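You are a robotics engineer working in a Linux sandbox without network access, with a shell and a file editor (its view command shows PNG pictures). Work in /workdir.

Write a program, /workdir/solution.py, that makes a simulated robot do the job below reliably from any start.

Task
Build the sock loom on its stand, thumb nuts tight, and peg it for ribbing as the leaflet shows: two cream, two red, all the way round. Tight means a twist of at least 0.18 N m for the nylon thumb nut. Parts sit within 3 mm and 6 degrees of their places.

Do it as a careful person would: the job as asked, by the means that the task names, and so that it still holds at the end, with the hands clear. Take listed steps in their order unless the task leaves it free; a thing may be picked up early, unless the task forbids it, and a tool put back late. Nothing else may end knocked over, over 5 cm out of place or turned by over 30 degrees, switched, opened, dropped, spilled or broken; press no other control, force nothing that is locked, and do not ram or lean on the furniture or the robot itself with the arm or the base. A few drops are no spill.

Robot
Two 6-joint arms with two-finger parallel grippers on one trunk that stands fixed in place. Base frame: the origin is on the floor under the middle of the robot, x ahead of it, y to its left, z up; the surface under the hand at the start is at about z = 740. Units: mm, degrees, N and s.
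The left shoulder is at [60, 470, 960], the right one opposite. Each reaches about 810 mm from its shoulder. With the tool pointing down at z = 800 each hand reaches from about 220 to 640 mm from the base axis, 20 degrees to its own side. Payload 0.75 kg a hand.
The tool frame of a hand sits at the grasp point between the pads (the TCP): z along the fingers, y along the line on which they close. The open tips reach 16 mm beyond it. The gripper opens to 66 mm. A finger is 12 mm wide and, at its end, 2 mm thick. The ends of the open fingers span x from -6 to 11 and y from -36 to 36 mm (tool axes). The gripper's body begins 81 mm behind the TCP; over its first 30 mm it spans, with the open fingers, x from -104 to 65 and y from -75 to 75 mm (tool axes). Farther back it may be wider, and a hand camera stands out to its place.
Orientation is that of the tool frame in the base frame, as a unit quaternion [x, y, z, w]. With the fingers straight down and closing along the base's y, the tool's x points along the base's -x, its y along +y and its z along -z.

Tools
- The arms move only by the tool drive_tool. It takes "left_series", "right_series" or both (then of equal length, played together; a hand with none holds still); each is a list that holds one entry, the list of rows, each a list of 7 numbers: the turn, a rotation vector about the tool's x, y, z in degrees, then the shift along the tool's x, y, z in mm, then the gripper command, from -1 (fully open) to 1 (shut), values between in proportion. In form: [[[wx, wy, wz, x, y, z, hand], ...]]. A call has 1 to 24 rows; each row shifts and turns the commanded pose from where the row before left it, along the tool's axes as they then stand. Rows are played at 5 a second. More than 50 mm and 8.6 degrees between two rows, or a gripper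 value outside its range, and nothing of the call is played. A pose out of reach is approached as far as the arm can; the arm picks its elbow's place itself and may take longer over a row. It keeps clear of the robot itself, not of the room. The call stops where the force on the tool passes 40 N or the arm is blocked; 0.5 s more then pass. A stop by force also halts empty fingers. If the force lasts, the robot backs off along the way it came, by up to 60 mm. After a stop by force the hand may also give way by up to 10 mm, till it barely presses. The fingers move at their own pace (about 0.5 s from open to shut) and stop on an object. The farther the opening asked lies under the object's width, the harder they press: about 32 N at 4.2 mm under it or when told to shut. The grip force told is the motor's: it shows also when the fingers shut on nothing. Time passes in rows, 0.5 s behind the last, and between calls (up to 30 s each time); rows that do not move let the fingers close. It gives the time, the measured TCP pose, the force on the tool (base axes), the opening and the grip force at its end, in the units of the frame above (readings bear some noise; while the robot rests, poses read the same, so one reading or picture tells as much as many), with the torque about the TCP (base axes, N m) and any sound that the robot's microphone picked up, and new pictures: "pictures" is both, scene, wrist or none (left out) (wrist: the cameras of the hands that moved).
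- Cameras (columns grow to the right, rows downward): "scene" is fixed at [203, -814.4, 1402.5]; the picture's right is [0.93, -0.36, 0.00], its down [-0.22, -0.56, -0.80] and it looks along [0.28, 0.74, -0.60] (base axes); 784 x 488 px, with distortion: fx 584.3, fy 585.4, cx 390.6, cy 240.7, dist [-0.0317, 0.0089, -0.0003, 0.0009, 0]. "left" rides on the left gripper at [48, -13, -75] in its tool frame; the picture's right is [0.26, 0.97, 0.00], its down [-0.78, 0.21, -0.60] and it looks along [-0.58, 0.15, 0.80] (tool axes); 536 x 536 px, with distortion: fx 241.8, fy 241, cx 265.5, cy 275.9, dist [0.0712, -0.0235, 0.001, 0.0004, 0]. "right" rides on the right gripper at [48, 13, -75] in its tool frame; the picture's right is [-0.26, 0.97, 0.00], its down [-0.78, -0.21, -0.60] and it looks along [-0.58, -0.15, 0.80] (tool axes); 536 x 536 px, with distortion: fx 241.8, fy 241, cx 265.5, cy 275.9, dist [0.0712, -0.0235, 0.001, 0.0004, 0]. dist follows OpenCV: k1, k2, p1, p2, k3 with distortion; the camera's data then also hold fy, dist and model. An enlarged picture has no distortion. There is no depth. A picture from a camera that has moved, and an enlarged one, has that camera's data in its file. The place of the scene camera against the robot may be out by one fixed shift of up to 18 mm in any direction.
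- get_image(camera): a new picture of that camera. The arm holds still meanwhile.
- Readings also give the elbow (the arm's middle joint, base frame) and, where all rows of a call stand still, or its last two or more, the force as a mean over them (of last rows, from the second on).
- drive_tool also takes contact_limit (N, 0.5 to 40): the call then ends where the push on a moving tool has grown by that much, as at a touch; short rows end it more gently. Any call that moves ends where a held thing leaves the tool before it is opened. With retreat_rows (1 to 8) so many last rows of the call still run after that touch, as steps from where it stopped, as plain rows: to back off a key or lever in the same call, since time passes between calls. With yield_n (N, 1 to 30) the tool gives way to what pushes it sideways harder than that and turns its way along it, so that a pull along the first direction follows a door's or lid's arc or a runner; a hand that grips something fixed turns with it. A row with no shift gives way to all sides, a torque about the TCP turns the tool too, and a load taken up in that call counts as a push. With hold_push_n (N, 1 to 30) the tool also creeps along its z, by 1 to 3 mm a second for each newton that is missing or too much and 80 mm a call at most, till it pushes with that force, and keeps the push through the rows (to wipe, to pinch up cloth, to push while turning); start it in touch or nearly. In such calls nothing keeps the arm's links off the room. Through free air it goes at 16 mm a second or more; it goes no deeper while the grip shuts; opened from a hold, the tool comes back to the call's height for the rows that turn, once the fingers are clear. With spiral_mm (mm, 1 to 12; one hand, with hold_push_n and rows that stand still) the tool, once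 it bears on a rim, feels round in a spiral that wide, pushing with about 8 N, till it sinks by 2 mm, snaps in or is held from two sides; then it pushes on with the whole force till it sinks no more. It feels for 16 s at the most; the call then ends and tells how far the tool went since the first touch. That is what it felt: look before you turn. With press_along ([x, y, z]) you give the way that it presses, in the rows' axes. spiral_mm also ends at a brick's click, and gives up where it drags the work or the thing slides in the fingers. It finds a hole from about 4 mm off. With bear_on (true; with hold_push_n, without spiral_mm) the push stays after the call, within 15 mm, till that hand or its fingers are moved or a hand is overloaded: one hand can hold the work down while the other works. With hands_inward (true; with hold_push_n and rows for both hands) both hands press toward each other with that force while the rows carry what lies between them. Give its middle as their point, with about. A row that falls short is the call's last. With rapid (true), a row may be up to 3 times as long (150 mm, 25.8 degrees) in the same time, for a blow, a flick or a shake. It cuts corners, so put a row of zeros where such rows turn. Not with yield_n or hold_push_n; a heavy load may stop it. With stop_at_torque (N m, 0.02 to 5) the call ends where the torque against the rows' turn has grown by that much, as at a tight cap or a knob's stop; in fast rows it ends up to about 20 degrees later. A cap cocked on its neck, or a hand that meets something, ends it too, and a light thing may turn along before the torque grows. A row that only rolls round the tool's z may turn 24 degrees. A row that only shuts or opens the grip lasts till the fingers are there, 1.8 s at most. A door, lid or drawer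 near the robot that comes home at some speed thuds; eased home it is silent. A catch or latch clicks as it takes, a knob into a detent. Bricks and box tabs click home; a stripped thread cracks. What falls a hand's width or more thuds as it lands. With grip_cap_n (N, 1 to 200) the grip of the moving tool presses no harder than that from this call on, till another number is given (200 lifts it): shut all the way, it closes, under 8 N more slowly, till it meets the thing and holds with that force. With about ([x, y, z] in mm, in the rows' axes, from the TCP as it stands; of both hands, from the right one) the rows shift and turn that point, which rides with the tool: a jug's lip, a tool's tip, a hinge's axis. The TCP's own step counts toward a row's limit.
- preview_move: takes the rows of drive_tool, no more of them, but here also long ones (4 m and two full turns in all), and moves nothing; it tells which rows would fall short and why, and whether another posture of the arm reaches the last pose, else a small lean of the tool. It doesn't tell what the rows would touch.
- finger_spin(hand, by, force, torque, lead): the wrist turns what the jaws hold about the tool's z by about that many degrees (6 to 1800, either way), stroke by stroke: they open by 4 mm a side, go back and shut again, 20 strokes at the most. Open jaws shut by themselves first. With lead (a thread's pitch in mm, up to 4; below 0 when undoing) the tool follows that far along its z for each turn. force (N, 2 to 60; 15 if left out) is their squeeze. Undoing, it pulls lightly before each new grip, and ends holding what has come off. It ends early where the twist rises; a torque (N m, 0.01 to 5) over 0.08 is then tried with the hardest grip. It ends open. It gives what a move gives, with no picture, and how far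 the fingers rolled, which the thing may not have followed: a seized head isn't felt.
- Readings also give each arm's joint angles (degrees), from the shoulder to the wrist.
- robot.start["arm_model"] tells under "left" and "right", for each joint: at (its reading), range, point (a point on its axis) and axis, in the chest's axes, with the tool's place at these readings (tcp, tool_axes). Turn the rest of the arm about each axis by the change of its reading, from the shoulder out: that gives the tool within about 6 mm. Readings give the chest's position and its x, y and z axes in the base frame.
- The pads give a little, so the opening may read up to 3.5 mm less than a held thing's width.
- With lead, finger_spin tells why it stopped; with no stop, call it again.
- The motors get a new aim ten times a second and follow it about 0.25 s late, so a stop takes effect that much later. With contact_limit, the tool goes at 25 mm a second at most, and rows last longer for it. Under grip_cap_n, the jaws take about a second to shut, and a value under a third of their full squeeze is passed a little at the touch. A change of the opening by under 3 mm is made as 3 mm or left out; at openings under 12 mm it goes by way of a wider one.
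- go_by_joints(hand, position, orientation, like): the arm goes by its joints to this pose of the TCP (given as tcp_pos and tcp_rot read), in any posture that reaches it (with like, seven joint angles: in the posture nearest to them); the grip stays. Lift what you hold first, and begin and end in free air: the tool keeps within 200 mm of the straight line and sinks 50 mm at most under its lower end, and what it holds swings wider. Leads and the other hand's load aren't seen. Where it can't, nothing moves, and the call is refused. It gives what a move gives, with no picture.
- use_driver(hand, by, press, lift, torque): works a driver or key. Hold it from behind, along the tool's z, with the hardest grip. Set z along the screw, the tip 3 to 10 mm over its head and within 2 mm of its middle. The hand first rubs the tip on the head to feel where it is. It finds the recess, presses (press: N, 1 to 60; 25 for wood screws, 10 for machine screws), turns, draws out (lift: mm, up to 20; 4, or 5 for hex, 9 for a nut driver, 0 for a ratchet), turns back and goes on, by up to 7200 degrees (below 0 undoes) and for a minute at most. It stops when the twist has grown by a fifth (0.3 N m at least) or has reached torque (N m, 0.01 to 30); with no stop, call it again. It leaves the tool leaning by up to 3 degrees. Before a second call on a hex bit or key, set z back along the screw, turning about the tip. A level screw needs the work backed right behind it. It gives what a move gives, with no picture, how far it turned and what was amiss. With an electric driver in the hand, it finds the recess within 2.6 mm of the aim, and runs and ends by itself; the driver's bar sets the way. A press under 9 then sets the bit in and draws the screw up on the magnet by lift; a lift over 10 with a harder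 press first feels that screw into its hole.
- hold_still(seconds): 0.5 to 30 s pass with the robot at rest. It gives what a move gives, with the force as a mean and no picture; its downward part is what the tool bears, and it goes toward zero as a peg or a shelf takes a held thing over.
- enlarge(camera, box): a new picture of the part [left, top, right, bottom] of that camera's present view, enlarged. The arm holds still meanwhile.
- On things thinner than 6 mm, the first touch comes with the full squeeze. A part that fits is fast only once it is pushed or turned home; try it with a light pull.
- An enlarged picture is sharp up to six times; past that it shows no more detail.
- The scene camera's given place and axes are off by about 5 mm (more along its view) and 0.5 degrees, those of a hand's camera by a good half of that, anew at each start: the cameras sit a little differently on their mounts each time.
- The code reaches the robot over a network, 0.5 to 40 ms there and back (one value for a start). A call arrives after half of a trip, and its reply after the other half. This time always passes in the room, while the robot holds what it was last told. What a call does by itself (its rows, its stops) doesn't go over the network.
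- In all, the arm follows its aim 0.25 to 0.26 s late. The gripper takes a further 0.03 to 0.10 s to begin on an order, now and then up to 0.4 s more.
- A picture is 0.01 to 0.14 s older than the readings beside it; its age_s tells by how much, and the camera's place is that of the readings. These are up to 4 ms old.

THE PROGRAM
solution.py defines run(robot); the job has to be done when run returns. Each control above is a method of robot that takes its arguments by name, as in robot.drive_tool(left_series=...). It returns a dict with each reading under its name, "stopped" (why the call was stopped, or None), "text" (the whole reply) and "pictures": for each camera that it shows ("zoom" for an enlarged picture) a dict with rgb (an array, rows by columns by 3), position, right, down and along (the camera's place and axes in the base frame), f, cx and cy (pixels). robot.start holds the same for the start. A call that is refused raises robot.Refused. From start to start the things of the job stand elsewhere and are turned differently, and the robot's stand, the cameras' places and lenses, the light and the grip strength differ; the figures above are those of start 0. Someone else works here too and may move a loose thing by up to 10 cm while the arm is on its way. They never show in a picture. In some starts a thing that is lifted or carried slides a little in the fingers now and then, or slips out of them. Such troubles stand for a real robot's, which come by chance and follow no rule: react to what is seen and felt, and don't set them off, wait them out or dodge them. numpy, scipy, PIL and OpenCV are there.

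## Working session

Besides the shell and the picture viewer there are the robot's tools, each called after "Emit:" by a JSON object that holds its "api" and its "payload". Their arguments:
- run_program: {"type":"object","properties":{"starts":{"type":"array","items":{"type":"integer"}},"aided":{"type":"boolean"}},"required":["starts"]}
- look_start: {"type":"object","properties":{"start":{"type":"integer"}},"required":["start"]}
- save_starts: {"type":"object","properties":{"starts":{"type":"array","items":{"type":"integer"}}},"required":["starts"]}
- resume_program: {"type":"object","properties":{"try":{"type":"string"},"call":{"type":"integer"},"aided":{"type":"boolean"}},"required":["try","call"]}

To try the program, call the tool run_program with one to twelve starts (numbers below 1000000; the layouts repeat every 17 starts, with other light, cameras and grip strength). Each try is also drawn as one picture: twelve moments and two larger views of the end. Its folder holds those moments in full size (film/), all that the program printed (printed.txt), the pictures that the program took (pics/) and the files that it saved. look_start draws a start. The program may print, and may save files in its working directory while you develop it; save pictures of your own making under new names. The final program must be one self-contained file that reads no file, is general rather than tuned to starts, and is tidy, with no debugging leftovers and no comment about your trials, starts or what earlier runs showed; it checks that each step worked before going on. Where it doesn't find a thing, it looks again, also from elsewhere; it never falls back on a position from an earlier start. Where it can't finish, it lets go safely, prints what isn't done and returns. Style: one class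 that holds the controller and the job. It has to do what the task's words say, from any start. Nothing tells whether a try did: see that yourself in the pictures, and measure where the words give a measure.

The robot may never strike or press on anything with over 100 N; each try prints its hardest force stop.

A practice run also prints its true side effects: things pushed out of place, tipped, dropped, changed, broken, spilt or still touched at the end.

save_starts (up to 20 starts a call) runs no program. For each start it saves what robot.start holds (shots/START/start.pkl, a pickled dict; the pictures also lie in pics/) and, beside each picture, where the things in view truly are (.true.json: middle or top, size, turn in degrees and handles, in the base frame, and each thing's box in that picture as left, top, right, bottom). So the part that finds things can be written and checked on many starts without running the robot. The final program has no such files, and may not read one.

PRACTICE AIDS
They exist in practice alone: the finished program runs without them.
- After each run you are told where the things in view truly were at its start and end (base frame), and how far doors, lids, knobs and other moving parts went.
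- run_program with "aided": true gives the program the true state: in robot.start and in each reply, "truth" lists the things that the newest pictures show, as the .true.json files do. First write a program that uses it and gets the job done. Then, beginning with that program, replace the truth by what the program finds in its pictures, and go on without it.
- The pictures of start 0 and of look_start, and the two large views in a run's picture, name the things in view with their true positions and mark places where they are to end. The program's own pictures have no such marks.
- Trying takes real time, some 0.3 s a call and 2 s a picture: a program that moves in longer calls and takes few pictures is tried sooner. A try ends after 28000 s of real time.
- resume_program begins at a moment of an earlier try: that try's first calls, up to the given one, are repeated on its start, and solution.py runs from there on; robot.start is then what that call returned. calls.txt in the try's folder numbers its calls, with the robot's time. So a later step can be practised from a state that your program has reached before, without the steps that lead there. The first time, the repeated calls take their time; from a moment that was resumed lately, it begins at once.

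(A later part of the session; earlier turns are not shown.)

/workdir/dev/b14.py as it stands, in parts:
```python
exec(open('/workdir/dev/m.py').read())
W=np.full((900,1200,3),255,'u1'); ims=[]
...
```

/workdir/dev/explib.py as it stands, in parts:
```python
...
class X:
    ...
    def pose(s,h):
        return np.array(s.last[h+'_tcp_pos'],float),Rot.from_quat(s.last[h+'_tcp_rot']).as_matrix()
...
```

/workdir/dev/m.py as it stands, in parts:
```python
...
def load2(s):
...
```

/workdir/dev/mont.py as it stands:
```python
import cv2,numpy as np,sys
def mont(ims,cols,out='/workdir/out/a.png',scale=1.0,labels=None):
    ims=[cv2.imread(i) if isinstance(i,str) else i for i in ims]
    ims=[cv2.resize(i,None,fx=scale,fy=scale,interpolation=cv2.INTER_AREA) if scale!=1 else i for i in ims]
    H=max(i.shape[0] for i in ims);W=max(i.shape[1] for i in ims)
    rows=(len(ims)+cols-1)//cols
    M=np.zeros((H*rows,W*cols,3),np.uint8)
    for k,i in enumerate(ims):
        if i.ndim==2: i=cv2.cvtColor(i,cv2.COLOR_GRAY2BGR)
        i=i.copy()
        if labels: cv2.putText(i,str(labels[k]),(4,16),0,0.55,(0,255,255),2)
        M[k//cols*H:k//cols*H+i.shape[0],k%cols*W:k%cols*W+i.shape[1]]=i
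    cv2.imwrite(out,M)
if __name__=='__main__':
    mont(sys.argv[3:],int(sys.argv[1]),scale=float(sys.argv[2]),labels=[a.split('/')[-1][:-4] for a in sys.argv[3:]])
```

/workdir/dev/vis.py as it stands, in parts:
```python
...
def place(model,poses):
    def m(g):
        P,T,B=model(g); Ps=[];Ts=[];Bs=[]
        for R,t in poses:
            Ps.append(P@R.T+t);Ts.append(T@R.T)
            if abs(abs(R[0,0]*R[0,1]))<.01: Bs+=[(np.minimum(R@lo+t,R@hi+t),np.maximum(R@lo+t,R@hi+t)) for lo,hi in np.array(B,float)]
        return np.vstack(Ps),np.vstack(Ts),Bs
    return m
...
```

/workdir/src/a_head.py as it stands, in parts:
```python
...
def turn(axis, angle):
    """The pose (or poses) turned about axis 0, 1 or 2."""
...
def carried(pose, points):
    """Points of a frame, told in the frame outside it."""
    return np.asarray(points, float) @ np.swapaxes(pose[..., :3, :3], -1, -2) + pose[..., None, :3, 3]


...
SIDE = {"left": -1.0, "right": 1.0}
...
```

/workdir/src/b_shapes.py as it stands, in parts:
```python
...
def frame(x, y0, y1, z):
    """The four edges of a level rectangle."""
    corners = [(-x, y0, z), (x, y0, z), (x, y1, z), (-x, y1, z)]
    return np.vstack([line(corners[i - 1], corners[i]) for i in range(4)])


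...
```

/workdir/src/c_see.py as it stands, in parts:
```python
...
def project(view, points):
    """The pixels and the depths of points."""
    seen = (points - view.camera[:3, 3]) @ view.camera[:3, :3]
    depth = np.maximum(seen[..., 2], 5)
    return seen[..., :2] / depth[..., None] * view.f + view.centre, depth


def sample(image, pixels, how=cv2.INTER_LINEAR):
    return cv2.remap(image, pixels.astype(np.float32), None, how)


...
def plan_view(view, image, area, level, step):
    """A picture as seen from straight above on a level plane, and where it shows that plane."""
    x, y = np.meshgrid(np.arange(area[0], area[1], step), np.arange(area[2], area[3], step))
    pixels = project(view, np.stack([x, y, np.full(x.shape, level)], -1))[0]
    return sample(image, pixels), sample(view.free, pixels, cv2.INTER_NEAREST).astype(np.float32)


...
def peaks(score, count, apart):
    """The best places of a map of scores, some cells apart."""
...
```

```bash
cd /workdir; cat > src/d_find.py <<'E'
TINTS = {"cream": (0.24, 0.05), "white": (0.18, 0.17)}


def tint(rgb):
    """Red and blue against green, which shade leaves alone."""
    tone = np.log(cv2.GaussianBlur(rgb.astype(np.float32), (0, 0), 0.8) + 6)
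    return tone[..., ::2] - tone[..., 1:2]


def likeness(view, colour):
    """How like that colour each pixel is, from 0 to 1, judged against the mat."""
    against = tint(view.rgb) - view.mat_tint
    if colour == "red":
        return np.clip((against[..., 0] - 0.8) / 0.4, 0, 1)
    off = (against - np.float32(TINTS[colour])) / np.float32([0.11, 0.12])
    return np.clip(1.5 - (off * off).sum(2), 0, 1) * np.clip((view.tone[..., 1] - 4.2) / 0.3, 0, 1)


def colour_map(views, colour, area, levels, step):
    """How much of the colour all views agree to see at those levels over each place."""
    total, count = 0, 0
    for view in views:
        image = likeness(view, colour)
        for level in levels:
            value, shown = plan_view(view, image, area, level, step)
            total, count = total + value * shown, count + shown
    return total / np.maximum(count, 1.5 * len(levels))


def patch_scores(image, length, width, angle, step):
    """How well a rounded patch of that size stands out from what surrounds it."""
    half = int((length / 2 + 12) / step)
    x, y = np.meshgrid(*[np.arange(-half, half + 1) * step] * 2)
    along, across = np.tensordot(turn(2, -angle)[:2, :2], [x, y], 1)
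    outside = np.hypot(np.maximum(abs(along) - (length - width) / 2, 0), across) - width / 2
    patch, rim = outside < -1, (outside > 3) & (outside < 9)
    return cv2.filter2D(image, -1, np.float32(patch / patch.sum() - rim / rim.sum()))

E
cat > dev/b15.py <<'E'
exec(open('/workdir/dev/m.py').read())
ims=[]
for s in (0,1,2,3,4,5,7,8,9,10,11,16):
    D=load2(s); V=D.V; x,y,z=D.stand.pose[:3,3]; step=1.5; t=time.time()
    for h in SIDE:
        T=np.vstack([sample(tint(v.rgb),px)[0][sample(v.free,px,0)[0]>0] for v in D.views[:D.nsurvey] if v.hand==h for px in [project(v,carried(D.stand.pose,frame(112,-130,130,0)[:,:3]))[0][None]]])
        for v in D.views:
            if v.hand==h: v.mat_tint=np.median(T,0)
    area=(x-240,x+290,y-560,y+560); X,Y=np.meshgrid(np.arange(area[0],area[1],step),np.arange(area[2],area[3],step))
    F=np.full(X.shape,z-9,'f4')
    def paint(pose,lo,hi):
        c=carried(pose,[(lo[0],lo[1],hi[2]),(hi[0],lo[1],hi[2]),(hi[0],hi[1],hi[2]),(lo[0],hi[1],hi[2])])
        m=cv2.fillConvexPoly(np.zeros(X.shape,'u1'),np.int32((c[:,:2]-[area[0],area[2]])/step),1); F[m>0]=np.maximum(F[m>0],c[:,2].max())
    paint(D.stand.pose,(-162,-445,0),(188,445,0))
    for p in D.parts:
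        for lo,hi in p.shape.boxes: paint(p.pose,lo,hi)
    def rep(name,S,n,apart=12):
        o=''
        for r,c,sc in peaks(S,n,apart/step):
            xy=np.array([X[r,c],Y[r,c]]); t=min(D.T,key=lambda t:np.linalg.norm(t['xy']-xy)); d=np.linalg.norm(t['xy']-xy)
            o+=f" {sc:.2f}"+(f"{t['name'][0]}{'L' if t['tilt'] else ''}{d:.0f}" if d<12 else f"?({xy[0]:.0f},{xy[1]:.0f})")
        print(s,name,o)
    M=[]
    for col in ('cream','red'):
        m=colour_map(V,col,area,[F+18,F+27,F+36],step); M.append(m); rep(col,patch_scores(m,11,11,0,step),8)
        m=colour_map(V,col,area,[F+6],step); M.append(m); rep(col+' ly',np.max([patch_scores(m,46,11,a,step) for a in range(0,180,10)],0),3,25)
    m=colour_map(V,'white',area,[F+14],step); M.append(m); rep('nut',patch_scores(m,25,25,0,step),6,20)
    if s in(8,10): ims+=[np.uint8(255*m.T[::-1,::-1]) for m in (M[0],M[1],M[4])]
print(time.time()-t)
mont([ims[i] for i in (0,3,1,4,2,5)],2)
E
python3 dev/b15.py
```

```text
0 cream  0.70k2 0.70?(291,2) 0.65?(282,395) 0.64?(293,-185) 0.62?(291,-11) 0.62k3 0.60?(291,-29) 0.60?(282,365)
0 cream ly  0.80?(278,382) 0.78?(287,-20) 0.67?(279,355)
0 red  0.79p1 0.77p3 0.75p1 0.73p3 0.71p1 0.71p1 0.51p12 0.43?(698,-206)
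0 red ly  0.56?(587,-442) 0.54?(705,-208) 0.51?(711,-358)
0 nut  0.70?(354,365) 0.64?(561,359) 0.63?(620,407) 0.60?(705,-244) 0.60?(626,337) 0.43k6
1 cream  0.76k3 0.72k0 0.70k3 0.61k2 0.52?(340,463) 0.50?(352,462) 0.49?(532,487) 0.48?(571,456)
1 cream ly  0.56?(232,549) 0.55?(675,-41) 0.53?(694,337)
1 red  0.79p2 0.77p2 0.73p2 0.70p1 0.70p2 0.62p2 0.48?(528,-350) 0.41?(633,-240)
1 red ly  0.59?(532,-350) 0.51?(633,-242) 0.42?(459,-350)
1 nut  0.92?(472,435) 0.89?(348,471) 0.88?(580,463) 0.88?(534,496) 0.57?(727,-56) 0.50?(675,-50)
2 cream  0.73?(301,35) 0.68?(301,-13) 0.68?(301,22) 0.66?(300,235) 0.66?(298,370) 0.65?(301,8) 0.64?(301,176) 0.62?(303,-155)
2 cream ly  0.84?(297,11) 0.79?(292,421) 0.75?(295,199)
2 red  0.81p1 0.74p4 0.72p1 0.72p1 0.71p1 0.70p1 0.46?(670,-152) 0.27p12
2 red ly  0.55?(673,-152) 0.50?(541,-208) 0.46?(544,-164)
2 nut  0.93?(501,367) 0.93?(397,374) 0.89?(588,413) 0.87?(639,449) 0.48?(723,251) 0.46?(759,-145)
3 cream  0.76k3 0.70k2 0.63?(266,420) 0.54?(266,401) 0.53k3 0.50k11 0.48k4 0.47?(269,156)
3 cream ly  0.54?(680,209) 0.53?(229,522) 0.50?(229,548)
3 red  0.80p1 0.78p5 0.77p2 0.71p1 0.69p3 0.63p3 0.46p12 0.40p9
3 red ly  0.60?(626,-150) 0.55?(538,-402) 0.41?(650,-262)
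3 nut  0.98?(667,425) 0.96?(296,365) 0.95?(394,368) 0.89?(587,416) 0.49?(679,-180) 0.48?(724,-190)
4 cream  0.74k1 0.66k4 0.66k4 0.58?(240,218) 0.56?(234,480) 0.55?(237,-325) 0.53?(482,-195) 0.52kL5
4 cream ly  0.91kL1 0.68?(635,-130) 0.59?(237,236)
4 red  0.81p2 0.75p4 0.72p3 0.71p3 0.70p1 0.66p3 0.42p11 0.35?(497,-351)
4 red ly  0.58?(500,-352) 0.41?(479,-141) 0.39?(417,-397)
4 nut  0.93?(332,425) 0.90?(405,444) 0.89?(603,408) 0.87?(591,483) 0.49?(660,314) 0.48?(701,-82)
5 cream  0.78k1 0.74k3 0.62k2 0.60k2 0.52?(271,402) 0.51k3 0.49?(271,419) 0.47?(232,438)
5 cream ly  0.89kL6 0.56?(511,297) 0.55?(386,213)
5 red  0.78p2 0.75p2 0.74p1 0.73p1 0.70p1 0.66p1 0.42?(635,-315) 0.34?(631,-240)
5 red ly  0.54?(635,-315) 0.47?(626,-237) 0.38p11
5 nut  0.93?(335,390) 0.93?(436,375) 0.92?(376,375) 0.77?(569,459) 0.52?(721,-193) 0.51?(676,-180)
7 cream  0.77k2 0.69k2 0.59k2 0.53k2 0.50?(290,315) 0.50?(404,354) 0.50?(289,349) 0.50k3
7 cream ly  0.59?(406,352) 0.57?(229,552) 0.56?(229,592)
7 red  0.77p2 0.73p2 0.71p2 0.65p3 0.65p1 0.59p2 0.47?(625,-173) 0.28p11
7 red ly  0.51?(623,-173) 0.42?(493,-75) 0.36?(427,-381)
7 nut  0.93?(418,466) 0.91?(554,474) 0.88?(361,454) 0.78?(602,451) 0.52?(662,-204) 0.49?(697,190)
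8 cream  0.75k2 0.73k2 0.73k3 0.69?(373,-369) 0.64k7 0.55kL11 0.49kL5 0.48?(719,-17)
8 cream ly  0.95kL3 0.92kL3 0.58?(224,574)
8 red  0.79p1 0.75p1 0.74p1 0.71p2 0.71p2 0.70p2 0.45p11 0.26?(490,-279)
8 red ly  0.54p4 0.48?(493,-281) 0.47?(481,-129)
8 nut  0.94?(335,465) 0.92?(502,474) 0.90?(565,465) 0.80?(578,559) 0.52?(719,-42) 0.50?(659,-33)
9 cream  0.75k1 0.71k4 0.70k1 0.70?(219,109) 0.66k6 0.65k3 0.60k4 0.56?(216,391)
9 cream ly  0.59?(286,274) 0.58?(207,382) 0.51?(607,-344)
9 red  0.76p4 0.73p5 0.71p2 0.69p1 0.66p1 0.65p1 0.36?(466,-214) 0.33?(504,-229)
9 red ly  0.41?(375,-506) 0.39p8 0.39?(331,-482)
9 nut  0.94?(309,343) 0.89?(517,346) 0.77?(483,424) 0.73?(558,400) 0.48?(637,-245) 0.46?(645,152)
10 cream  0.78k3 0.75k1 0.68k3 0.66k3 0.56?(269,417) 0.51?(269,398) 0.49?(548,434) 0.49?(635,-130)
10 cream ly  0.67?(638,-130) 0.50?(678,-163) 0.50?(723,-184)
10 red  0.79p2 0.76p2 0.73p2 0.72p2 0.71p2 0.69p1 0.49?(596,-192) 0.33p11
10 red ly  0.64?(602,-193) 0.45p6 0.38?(575,-157)
10 nut  0.93?(507,362) 0.91?(644,384) 0.90?(495,417) 0.86?(552,443) 0.53?(723,-183) 0.47?(672,225)
11 cream  0.66k4 0.65?(265,108) 0.64?(234,192) 0.59?(264,372) 0.59?(225,390) 0.58k6 0.57k3 0.57?(235,180)
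11 cream ly  0.92kL2 0.65?(222,380) 0.64?(232,167)
11 red  0.78p2 0.73p1 0.73p1 0.71p2 0.69p6 0.33?(612,-322) 0.31?(315,-253) 0.29?(622,-316)
11 red ly  0.93pL0 0.49?(615,-321) 0.48?(622,-358)
11 nut  0.87?(411,330) 0.84?(456,327) 0.57?(652,-150) 0.55?(657,149) 0.51?(720,177) 0.47?(655,210)
16 cream  0.73k2 0.72k1 0.72k2 0.66k4 0.62?(223,58) 0.62?(196,-470) 0.61?(221,340) 0.54?(196,-223)
16 cream ly  0.63?(211,329) 0.58?(187,469) 0.54?(679,43)
16 red  0.78p2 0.73p1 0.73p2 0.71p2 0.69p2 0.53?(439,-569) 0.46?(434,-545) 0.41pL5
16 red ly  0.95pL4 0.49?(439,-535) 0.46?(469,-488)
16 nut  0.91?(403,277) 0.88?(460,316) 0.86?(541,298) 0.72?(550,368) 0.50?(631,97) 0.45?(665,-299)
5.752739429473877
```

View /workdir/out/a.png

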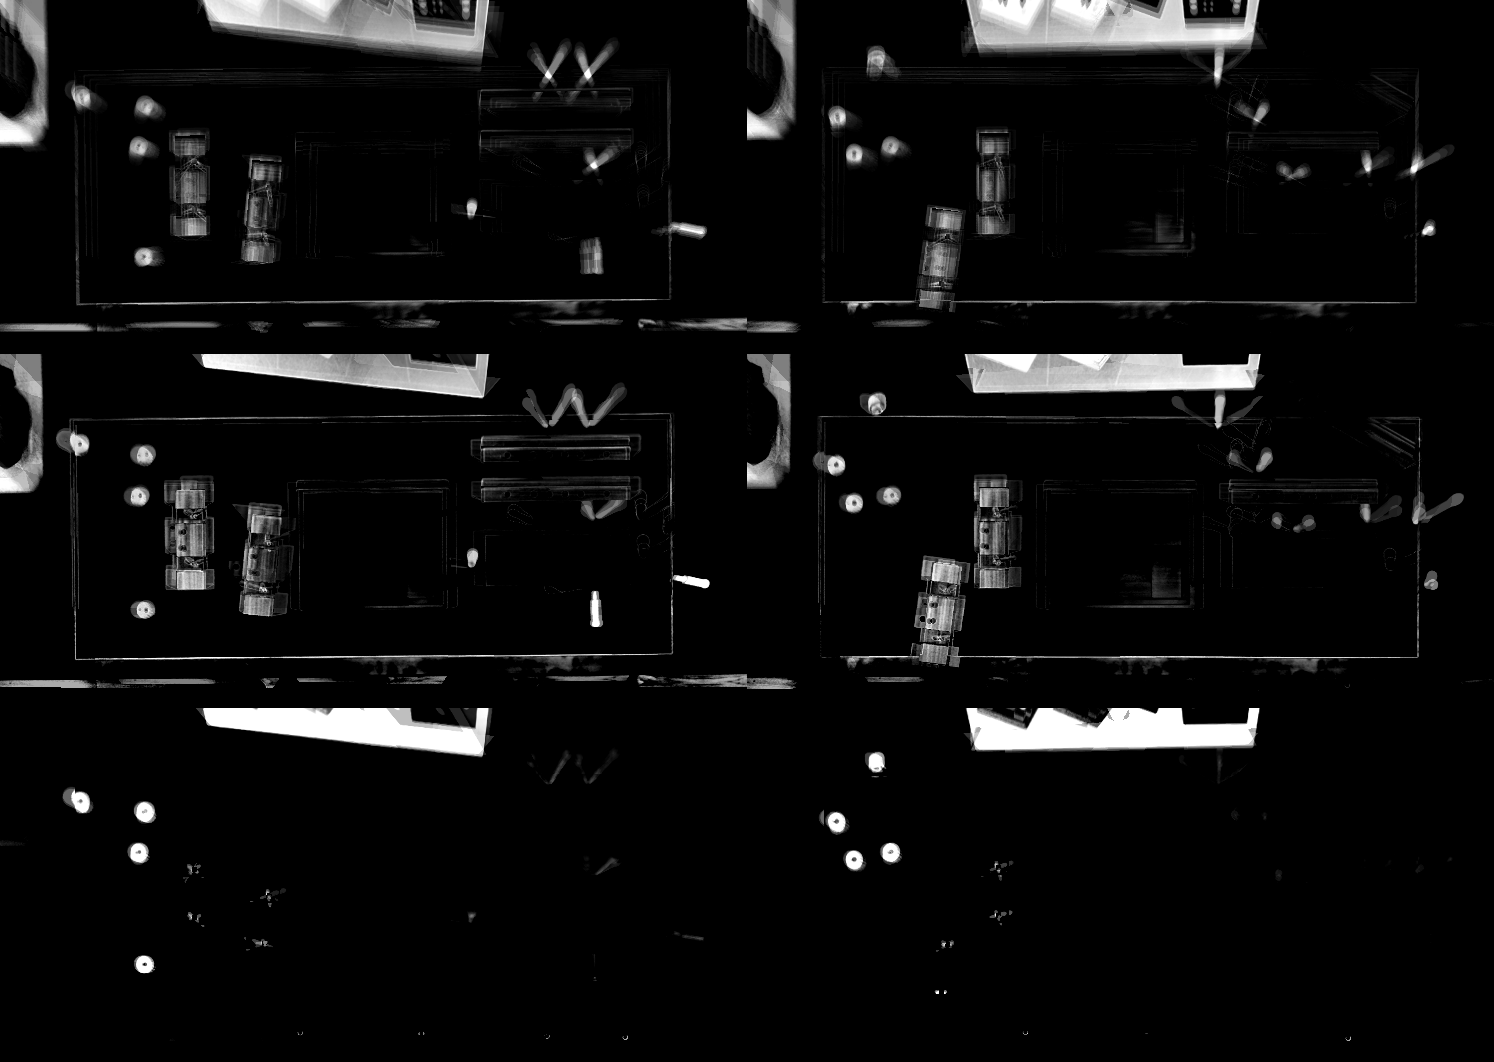

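```bash
cd /workdir; ls src dev; cat dev/mk.sh; cat src/a_head.py src/b_shapes.py
```

```text
dev:
a1.py
a10.py
a11.py
a12.py
a2.py
a3.py
a4.py
a5.py
a6.py
a7.py
a8.py
a9.py
b1.py
b10.py
b11.py
b12.py
b13.py
b14.py
b15.py
b2.py
b3.py
b4.py
b5.py
b6.py
b7.py
b8.py
b9.py
e1.py
e2.py
e3.py
e4.py
explib.py
h.py
kin.py
m.py
mk.sh
mont.py
montage.py
truth.py
vis.py
x1.py

src:
a_head.py
b_shapes.py
c_see.py
d_find.py
k_class.py
z_dev.py
#!/bin/sh
cd /workdir; cat src/[a-y]_*.py src/z_dev.py "$@" > solution.py; python3 -c "import ast;ast.parse(open('/workdir/solution.py').read())"
"""Builds the sock loom on its stand and pegs it for ribbing.

Lengths are in mm and angles in degrees.  A pose is a 4 x 4 matrix in the base
frame.  A part's own frame sits under its middle, z up, y along its length.
"""
from types import SimpleNamespace

import cv2
import numpy as np
from scipy.optimize import least_squares
from scipy.spatial.transform import Rotation

# ---------------------------------------------------------------- poses


def turn(axis, angle):
    """The pose (or poses) turned about axis 0, 1 or 2."""
    a = np.radians(angle)
    i, j = (axis + 1) % 3, (axis + 2) % 3
    pose = np.zeros(np.shape(a) + (4, 4)) + np.eye(4)
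    pose[..., i, i] = pose[..., j, j] = np.cos(a)
    pose[..., j, i], pose[..., i, j] = np.sin(a), -np.sin(a)
    return pose


def shift(x=0.0, y=0.0, z=0.0):
    """The pose (or poses) shifted by x, y and z."""
    step = np.stack(np.broadcast_arrays(x, y, z), -1)
    pose = np.zeros(step.shape[:-1] + (4, 4)) + np.eye(4)
    pose[..., :3, 3] = step
    return pose


def nudged(pose, change):
    """The pose shifted, and turned about its own origin, along the outer axes."""
    new = pose.copy()
    new[:3, :3] = Rotation.from_rotvec(change[3:], degrees=True).as_matrix() @ pose[:3, :3]
    new[:3, 3] += change[:3]
    return new


def change_between(old, new):
    """The shift and the rotation vector that nudge one pose into the other."""
    spin = Rotation.from_matrix(new[..., :3, :3] @ np.swapaxes(old[..., :3, :3], -1, -2))
    return np.concatenate([new[..., :3, 3] - old[..., :3, 3], spin.as_rotvec(degrees=True)], -1)


def carried(pose, points):
    """Points of a frame, told in the frame outside it."""
    return np.asarray(points, float) @ np.swapaxes(pose[..., :3, :3], -1, -2) + pose[..., None, :3, 3]


def heading(pose):
    return np.degrees(np.arctan2(pose[1, 0], pose[0, 0]))


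def lean(pose):
    return np.degrees(np.arccos(np.clip(pose[2, 2], -1, 1)))


inv = np.linalg.inv

# ---------------------------------------------------------------- the arms

SIDE = {"left": -1.0, "right": 1.0}
SHOULDER = {"left": np.array([60.0, 470.0, 960.0]), "right": np.array([60.0, -470.0, 960.0])}
UPPER_ARM, ELBOW_OFFSET, FOREARM, HAND = 300.0, 59.55, 300.0, 199.8
JOINT_RANGE = np.array([[-170, -100, 6, -170, -100, -170], [170, 68, 174, 170, 123, 170]])
DOWN = turn(1, 180)


def forward(hand, q):
    """The tool's pose and the elbow's place at the joint angles q."""
    q, side = np.moveaxis(q, -1, 0), SIDE[hand]
    elbow = (shift(*SHOULDER[hand]) @ turn(2, side * q[0]) @ turn(1, q[1])
             @ shift(ELBOW_OFFSET, 0, UPPER_ARM))
    wrist = elbow @ turn(1, q[2] - 90) @ shift(FOREARM) @ turn(0, side * q[3]) @ turn(1, q[4])
    return wrist @ turn(0, side * q[5]) @ shift(HAND) @ turn(1, 90), elbow[..., :3, 3]


def backward(hand, pose):
    """The joint angles for a pose of the tool, NaN where it is out of reach."""
    side, upper = SIDE[hand], np.hypot(UPPER_ARM, ELBOW_OFFSET)
    x, y, z = np.moveaxis(pose[..., :3, 3] - HAND * pose[..., :3, 2] - SHOULDER[hand], -1, 0)
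    span, rise = np.sqrt(x * x + y * y + z * z), np.degrees(np.arctan2(z, np.hypot(x, y)))
    with np.errstate(invalid="ignore"):
        above = np.degrees(np.arccos((upper ** 2 + span ** 2 - FOREARM ** 2) / (2 * upper * span)))
        below = np.degrees(np.arccos((FOREARM ** 2 + span ** 2 - upper ** 2) / (2 * FOREARM * span)))
    swing = np.degrees(np.arctan2(y, x))
    pitch = 90 - rise - above - np.degrees(np.arctan2(ELBOW_OFFSET, UPPER_ARM))
    m = turn(1, rise - below) @ turn(2, -swing) @ pose @ turn(1, -90)
    wrist = np.degrees([side * np.arctan2(m[..., 1, 0], -m[..., 2, 0]),
                        np.arccos(np.clip(m[..., 0, 0], -1, 1)),
                        side * np.arctan2(m[..., 0, 1], m[..., 0, 2])])
    return np.stack([side * swing, pitch, below - rise - pitch + 90, *wrist], -1)


def jacobian(hand, q):
    """How the tool shifts and turns for a degree of each joint."""
    return change_between(forward(hand, q)[0], forward(hand, q + 0.01 * np.eye(6))[0]).T / 0.01


def read_pose(reply, hand):
    pose = shift(*reply[hand + "_tcp_pos"])
    pose[:3, :3] = Rotation.from_quat(reply[hand + "_tcp_rot"]).as_matrix()
    return pose


def read_joints(reply, hand):
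    """The joint angles, sharpened by the readings of the tool and the elbow."""
    q = np.array(reply[hand + "_joint angles"], float)[[0, 1, 3, 4, 5, 6]]
    tool, elbow = forward(hand, q)
    weight = np.repeat([17, 28, 17, 33], [3, 3, 3, 6])
    slope = np.vstack([jacobian(hand, q), (forward(hand, q + 0.01 * np.eye(6))[1] - elbow).T / 0.01, np.eye(6)])
    miss = np.r_[change_between(tool, read_pose(reply, hand)), reply[hand + "_elbow"] - elbow, np.zeros(6)]
    return q + np.linalg.lstsq(slope * weight[:, None], miss * weight, rcond=None)[0]


def camera_pose(picture):
    u, _, vt = np.linalg.svd(np.array([picture["right"], picture["down"], picture["along"]], float).T)
    pose = shift(*picture["position"])
    pose[:3, :3] = u @ vt
    return pose


def finger_corners(width):
    """The corners of the two fingers in the tool's frame."""
    levels = ((15.5, -1.2, 9.2, 2.2), (-16, -12.5, 15.5, 15.5), (-55, -30, 30, 23), (-80, -30, 15, 23))
    one = np.array([(x, width / 2 + u, z) for z, back, front, thick in levels
                    for x in (back, front) for u in (0, thick)])
    return one, one * [1, -1, 1]

# ---------------------------------------------------------------- the parts' shapes

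TABLE, MAT = 740.0, 749.0


def line(a, b):
    """Points along an edge, each with the edge's direction."""
    a, b = np.array(a, float), np.array(b, float)
    length = np.linalg.norm(b - a)
    count = max(2, int(length / 2.5))
    return np.c_[a + np.outer((np.arange(count) + 0.5) / count, b - a), np.tile((b - a) / length, (count, 1))]


def ring(x, y, z, radius, count=20):
    a = np.arange(count) * 2 * np.pi / count
    return np.c_[x + radius * np.cos(a), y + radius * np.sin(a), z + 0 * a, -np.sin(a), np.cos(a), 0 * a]


def frame(x, y0, y1, z):
    """The four edges of a level rectangle."""
    corners = [(-x, y0, z), (x, y0, z), (x, y1, z), (-x, y1, z)]
    return np.vstack([line(corners[i - 1], corners[i]) for i in range(4)])


def posts(x, y, z0, z1):
    """The four upright edges at plus and minus x and y."""
    return np.vstack([line((a, b, z0), (a, b, z1)) for a in (-x, x) for b in (-y, y)])


def block(x, y0, y1, z):
    return (-x, y0, 0), (x, y1, z)


def wooden(name, level, edges, boxes, holes=(), half_turn=True):
    """A part made of boxes; it is sought by its edges and holes at the given level."""
    holes = [ring(x, y, level, radius) for x, y, radius in holes]
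    return SimpleNamespace(name=name, level=level, edges=np.vstack(edges + holes), holes=holes,
                           boxes=np.array(boxes, float), profile=None, half_turn=half_turn)


def turned(name, profile, rims, boxes):
    """A round part given by its (height, radius) profile and the rims that show on it."""
    return SimpleNamespace(name=name, profile=np.array(profile, float), rims=rims, boxes=np.array(boxes, float))


STAND = wooden(
    "stand", 18,
    [frame(92, -115, 115, 18), frame(92, -115, 115, 0), frame(86, -104, 104, 25),
     frame(75.8, 46.9, 93.3, 25), frame(75.8, -93.3, -46.9, 25)],
    [block(92, -115, 115, 18), block(86, -46.9, 46.9, 25), block(86, 93.3, 104, 25), block(86, -104, -93.3, 25),
     ((75.8, -104, 0), (86, 104, 25)), ((-86, -104, 0), (-75.8, 104, 25))])
BAR = wooden(
    "cross bar", 29,
    [frame(22, -75, -47.5, 29), frame(22, -24.5, 24.5, 29), frame(22, 47.5, 75, 29), frame(22, -75, 75, 0),
     frame(22, 24.5, 47.5, 10), frame(22, -47.5, -24.5, 10), posts(22, 75, 0, 29), posts(22, 47.5, 10, 29),
     posts(22, 24.5, 10, 29), ring(-6, 36, 39, 2.2, 8), ring(-6, -36, 39, 2.2, 8)],
    [block(22, -75, 75, 10), block(22, -75, -47.5, 29), block(22, -24.5, 24.5, 29), block(22, 47.5, 75, 29),
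     ((-9, 33, 0), (-3, 39, 39)), ((-9, -39, 0), (-3, -33, 39))],
    [(12, 12, 4.15), (12, -12, 4.15)], half_turn=False)
RAIL = wooden(
    "rail", 20, [frame(11, -112, 112, 20), frame(11, -112, 112, 0), posts(11, 112, 0, 20)],
    [block(11, -112, 112, 20)], [(0, y, 4.15) for y in (-36, -12, 12, 36)] + [(0, y, 3.7) for y in (-76, 76)])
HOLDER = wooden(
    "peg holder", 20, [frame(38, -110, 110, 20), frame(38, -110, 110, 0), posts(38, 110, 0, 20)],
    [block(38, -110, 110, 20)], [(x, y, 4.3) for x in (-19, 19) for y in range(-90, 91, 36)])
PEG = turned("peg", [(0, 2.9), (1.3, 4), (14, 4), (14, 6), (44, 6), (46, 7), (50, 7), (53, 4.5)], (),
             [((-6.5, -6.5, 0), (6.5, 6.5, 53))])
NUT = turned("thumb nut", [(0, 8), (6, 8), (6, 13), (16, 13), (16, 3)], (2, 3, 4),
             [((-12, -12, 0), (12, 12, 16))])


def round_outline(shape, eye):
    """The edges that a round part shows to an eye in its own frame."""
    profile, away, bearing = shape.profile, np.hypot(*eye[:2]), np.arctan2(eye[1], eye[0])
    edges = []
    for (z0, r0), (z1, r1) in zip(profile, profile[1:]):
        graze = (r0 + (r1 - r0) * (eye[2] - z0) / (z1 - z0)) / away if z1 - z0 > 2.5 else 1
        for angle in bearing + np.array([-1, 1]) * np.arccos(graze) if abs(graze) < 1 else ():
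            out = np.array([np.cos(angle), np.sin(angle), 0])
            edges.append(line(out * r0 + [0, 0, z0], out * r1 + [0, 0, z1]))
    faces = np.diff(np.vstack([(0, 0), profile, (profile[-1, 0], 0)]), axis=0)
    for i, (z, radius) in enumerate(profile):
        rim = ring(0, 0, z, radius, 28)
        sight = eye - rim[:, :3]
        outward = (sight[:, :2] * rim[:, :2]).sum(1) / radius
        below, above = (outward * rise - sight[:, 2] * widening > 0 for rise, widening in faces[i:i + 2])
        edges.append(rim[below | above if i in shape.rims else below != above])
    edges = np.vstack(edges)
    sight = eye - edges[:, :3]
    sight /= np.linalg.norm(sight, axis=1, keepdims=True)
    ray = edges[:, None, :3] + sight[:, None] * np.arange(0.8, 50, 0.8)[:, None]
    body = np.interp(ray[..., 2], profile[:, 0] + 1e-6 * np.arange(len(profile)), profile[:, 1], left=0, right=0)
    return edges[~(np.hypot(ray[..., 0], ray[..., 1]) < body - 0.15).any(1)]


def screened(points, eye, boxes, swell, nearest=0.0):
    """Which points the boxes hide from the eye; with nearest far below 0, boxes behind them count too."""
    sight = (eye - points)[:, None] + 1e-9
    a, b = (boxes[:, 0] - swell - points[:, None]) / sight, (boxes[:, 1] + swell - points[:, None]) / sight
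    return (np.maximum(a, b).min(2) > np.maximum(np.minimum(a, b).max(2), nearest)).any(1)
```

```bash
cd /workdir; cat src/c_see.py src/d_find.py
```

```text
# ---------------------------------------------------------------- seeing


def make_view(picture, camera, tool, width):
    """A picture with its camera's pose and a mask of what the fingers leave free."""
    view = SimpleNamespace(rgb=picture["rgb"], camera=camera, f=picture["f"],
                           centre=np.array([picture["cx"], picture["cy"]]), outlines_only=False)
    view.tone = cv2.GaussianBlur(np.log(view.rgb.astype(np.float32) + 25), (0, 0), 0.8)
    view.free = np.zeros(view.rgb.shape[:2], np.uint8)
    view.free[4:-4, 4:-4] = 1
    for corners in finger_corners(width):
        hull = cv2.convexHull(project(view, carried(tool, corners))[0].astype(np.int32))
        cv2.fillConvexPoly(view.free, hull, 0)
        cv2.polylines(view.free, [hull], True, 0, int(view.f / 20))
    return view


def against_mat(view):
    """The view reduced to what is green and what is not, in which parts show their outlines only."""
    green = 0.3 * np.tanh((view.tone[..., 1] - view.tone[..., 0] + 0.08) / 0.12)
    return SimpleNamespace(**{**vars(view), "tone": np.dstack([green] * 3), "outlines_only": True})


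def project(view, points):
    """The pixels and the depths of points."""
    seen = (points - view.camera[:3, 3]) @ view.camera[:3, :3]
    depth = np.maximum(seen[..., 2], 5)
    return seen[..., :2] / depth[..., None] * view.f + view.centre, depth


def sample(image, pixels, how=cv2.INTER_LINEAR):
    return cv2.remap(image, pixels.astype(np.float32), None, how)


def visible_edges(view, shape, pose, others):
    """The part's edge points that the view shows: places, pixels, normals and depths."""
    eye = carried(inv(pose), [view.camera[:3, 3]])[0]
    if shape.profile is None:
        edges = shape.edges[~screened(shape.edges[:, :3], eye, shape.boxes, -0.1, -9.0 * view.outlines_only)]
    else:
        edges = round_outline(shape, eye)
    points = carried(pose, edges[:, :3])
    pixels, depth = project(view, points)
    along = project(view, points + 0.1 * edges[:, 3:] @ pose[:3, :3].T)[0] - pixels
    normals = along[:, ::-1] * [-1, 1] / (np.linalg.norm(along, axis=1, keepdims=True) + 1e-9)
    shown = np.flatnonzero(sample(view.free, pixels[None], cv2.INTER_NEAREST)[0])
    for other in others:
        back = inv(other.pose)
        local = carried(back, np.vstack([points[shown], view.camera[:3, 3]]))
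        shown = shown[~screened(local[:-1], local[-1], other.shape.boxes, 0.7)]
    return points[shown], pixels[shown], normals[shown], depth[shown]


def edge_offsets(view, pixels, normals, reach):
    """How far along each normal the picture's likeliest edge lies, and its contrast."""
    span = float(reach.max())
    steps = np.arange(-span - 1.5, span + 1.6, 0.5)
    lines = pixels[:, None] + normals[:, None] * steps[:, None]
    beside = (normals[:, ::-1] * [1.5, -1.5])[:, None]
    tone = sum(sample(view.tone, lines + k * beside) for k in (-1, 0, 1)) / 3
    slope, steps = np.linalg.norm(tone[:, 2:] - tone[:, :-2], axis=2), steps[2:-2]
    before, here, after = slope[:, :-2], slope[:, 1:-1], slope[:, 2:]
    peak = (here >= after) & (here > before) & (abs(steps) <= reach[:, None])
    merit = peak * np.sqrt(np.minimum(here, 0.3)) * np.exp(-(steps / reach[:, None]) ** 2)
    best = np.arange(len(pixels)), merit.argmax(1)
    bend = np.minimum(before[best] - 2 * here[best] + after[best], -1e-9)
    return steps[best[1]] + 0.25 * (before[best] - after[best]) / bend, here[best] * peak[best]


def fit(shape, start, views, doubt, others=(), reaches=(5, 3, 2, 1.2, 0.7), axes=None):
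    """Lays a part's edges on those of the pictures.

    doubt tells how far the pose may be off, along and about the given axes; reaches tell
    how far to seek the edges, pass by pass.  Gives the pose, the share of the edges that
    were found, their number, and the information that the pictures hold on the pose.
    """
    axes = np.kron(np.eye(2), np.eye(3) if axes is None else axes)
    prior = axes @ np.diag(1 / np.square(doubt, dtype=float)) @ axes.T
    result = SimpleNamespace(pose=start, share=0.0, count=0, information=np.zeros((6, 6)))
    for reach in reaches:
        rows = []
        for view in views:
            points, pixels, normals, depth = visible_edges(view, shape, result.pose, others)
            if len(points):
                scale = view.f / depth
                pull = np.c_[normals, -((pixels - view.centre) * normals).sum(1) / view.f] * scale[:, None]
                pull = pull @ view.camera[:3, :3].T
                wide = np.clip(reach * scale, 2, 40)
                rows.append(np.c_[pull, np.radians(np.cross(points - result.pose[:3, 3], pull)),
                                  np.transpose(edge_offsets(view, pixels, normals, wide)), wide, scale])
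        if not rows:
            return SimpleNamespace(pose=start, share=0.0, count=0, information=np.zeros((6, 6)))
        rows = np.vstack(rows)
        slope, (offset, contrast, wide, scale) = rows[:, :6], rows[:, 6:].T
        trust = np.clip(contrast / 0.06, 0, 1) * (contrast > 0.02)
        change, drift = np.zeros(6), change_between(start, result.pose)
        for width in (0.6, 0.4, 0.3, 0.25):
            weight = trust / (1 + ((offset - slope @ change) / (width * wide)) ** 2) ** 2
            information = slope.T @ (slope * weight[:, None])
            change = np.linalg.solve(information + prior, slope.T @ (weight * offset) - prior @ drift)
        found = (abs(offset - slope @ change) < np.maximum(1, 0.3 * scale)) & (contrast > 0.02)
        result = SimpleNamespace(pose=nudged(result.pose, change), share=found.mean(), count=found.sum(),
                                 information=information)
    return result


def plan_view(view, image, area, level, step):
    """A picture as seen from straight above on a level plane, and where it shows that plane."""
    x, y = np.meshgrid(np.arange(area[0], area[1], step), np.arange(area[2], area[3], step))
    pixels = project(view, np.stack([x, y, np.full(x.shape, level)], -1))[0]
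    return sample(image, pixels), sample(view.free, pixels, cv2.INTER_NEAREST).astype(np.float32)


def edge_directions(views, area, level, step):
    """The direction of the edges on a level plane, as the cosine and sine of twice its angle."""
    total, count = 0, 0
    for view in views:
        tone, shown = plan_view(view, view.tone, area, level, step)
        shown = cv2.erode(shown, np.ones((5, 5)))[..., None]
        gx, gy = cv2.Sobel(tone, -1, 1, 0) / (8 * step), cv2.Sobel(tone, -1, 0, 1) / (8 * step)
        doubled = np.stack([(gx * gx - gy * gy).sum(2), (2 * gx * gy).sum(2)], -1)
        total = total + shown * doubled / ((gx * gx + gy * gy).sum(2, keepdims=True) + 0.06 ** 2)
        count = count + shown
    return total / np.maximum(count, 1)


def peaks(score, count, apart):
    """The best places of a map of scores, some cells apart."""
    score = score.copy()
    for _ in range(count):
        row, column = np.unravel_index(score.argmax(), score.shape)
        yield row, column, score[row, column]
        cv2.circle(score, (int(column), int(row)), int(apart), float(score.min()), -1)


def wooden_candidates(shape, views, area, floor, count, step=1.5, headings=None):
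    """Poses in which a wooden part's top outline and holes match the pictures best."""
    field = edge_directions(views, area, floor + shape.level, step)
    top = shape.edges[(shape.edges[:, 2] == shape.level) & (shape.edges[:, 5] == 0)]
    half = int(np.linalg.norm(top[:, :2], axis=1).max() / step) + 3
    if headings is None:
        headings = np.arange(0, 180 if shape.half_turn else 360, 2.0)
    best, best_heading = np.full(field.shape[:2], -1, np.float32), np.zeros(field.shape[:2])
    for angle in headings:
        spin = turn(2, angle)[:2, :2]
        cells = np.round(top[:, :2] @ spin.T / step).astype(int) + half
        c, s = (top[:, 3:5] @ spin.T).T
        kernel = np.zeros((2 * half + 1, 2 * half + 1, 2), np.float32)
        np.add.at(kernel, (cells[:, 1], cells[:, 0]), np.c_[s * s - c * c, -2 * s * c] / len(top))
        score = sum(cv2.filter2D(field[..., k], -1, kernel[..., k], borderType=cv2.BORDER_CONSTANT) for k in (0, 1))
        best_heading[score > best] = angle
        best = np.maximum(best, score)
    return [(shift(area[0] + column * step, area[2] + row * step, floor) @ turn(2, best_heading[row, column]), score)
            for row, column, score in peaks(best, count, 6 / step)]

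TINTS = {"cream": (0.24, 0.05), "white": (0.18, 0.17)}


def tint(rgb):
    """Red and blue against green, which shade leaves alone."""
    tone = np.log(cv2.GaussianBlur(rgb.astype(np.float32), (0, 0), 0.8) + 6)
    return tone[..., ::2] - tone[..., 1:2]


def likeness(view, colour):
    """How like that colour each pixel is, from 0 to 1, judged against the mat."""
    against = tint(view.rgb) - view.mat_tint
    if colour == "red":
        return np.clip((against[..., 0] - 0.8) / 0.4, 0, 1)
    off = (against - np.float32(TINTS[colour])) / np.float32([0.11, 0.12])
    return np.clip(1.5 - (off * off).sum(2), 0, 1) * np.clip((view.tone[..., 1] - 4.2) / 0.3, 0, 1)


def colour_map(views, colour, area, levels, step):
    """How much of the colour all views agree to see at those levels over each place."""
    total, count = 0, 0
    for view in views:
        image = likeness(view, colour)
        for level in levels:
            value, shown = plan_view(view, image, area, level, step)
            total, count = total + value * shown, count + shown
    return total / np.maximum(count, 1.5 * len(levels))


def patch_scores(image, length, width, angle, step):
    """How well a rounded patch of that size stands out from what surrounds it."""
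    half = int((length / 2 + 12) / step)
    x, y = np.meshgrid(*[np.arange(-half, half + 1) * step] * 2)
    along, across = np.tensordot(turn(2, -angle)[:2, :2], [x, y], 1)
    outside = np.hypot(np.maximum(abs(along) - (length - width) / 2, 0), across) - width / 2
    patch, rim = outside < -1, (outside > 3) & (outside < 9)
    return cv2.filter2D(image, -1, np.float32(patch / patch.sum() - rim / rim.sum()))
```

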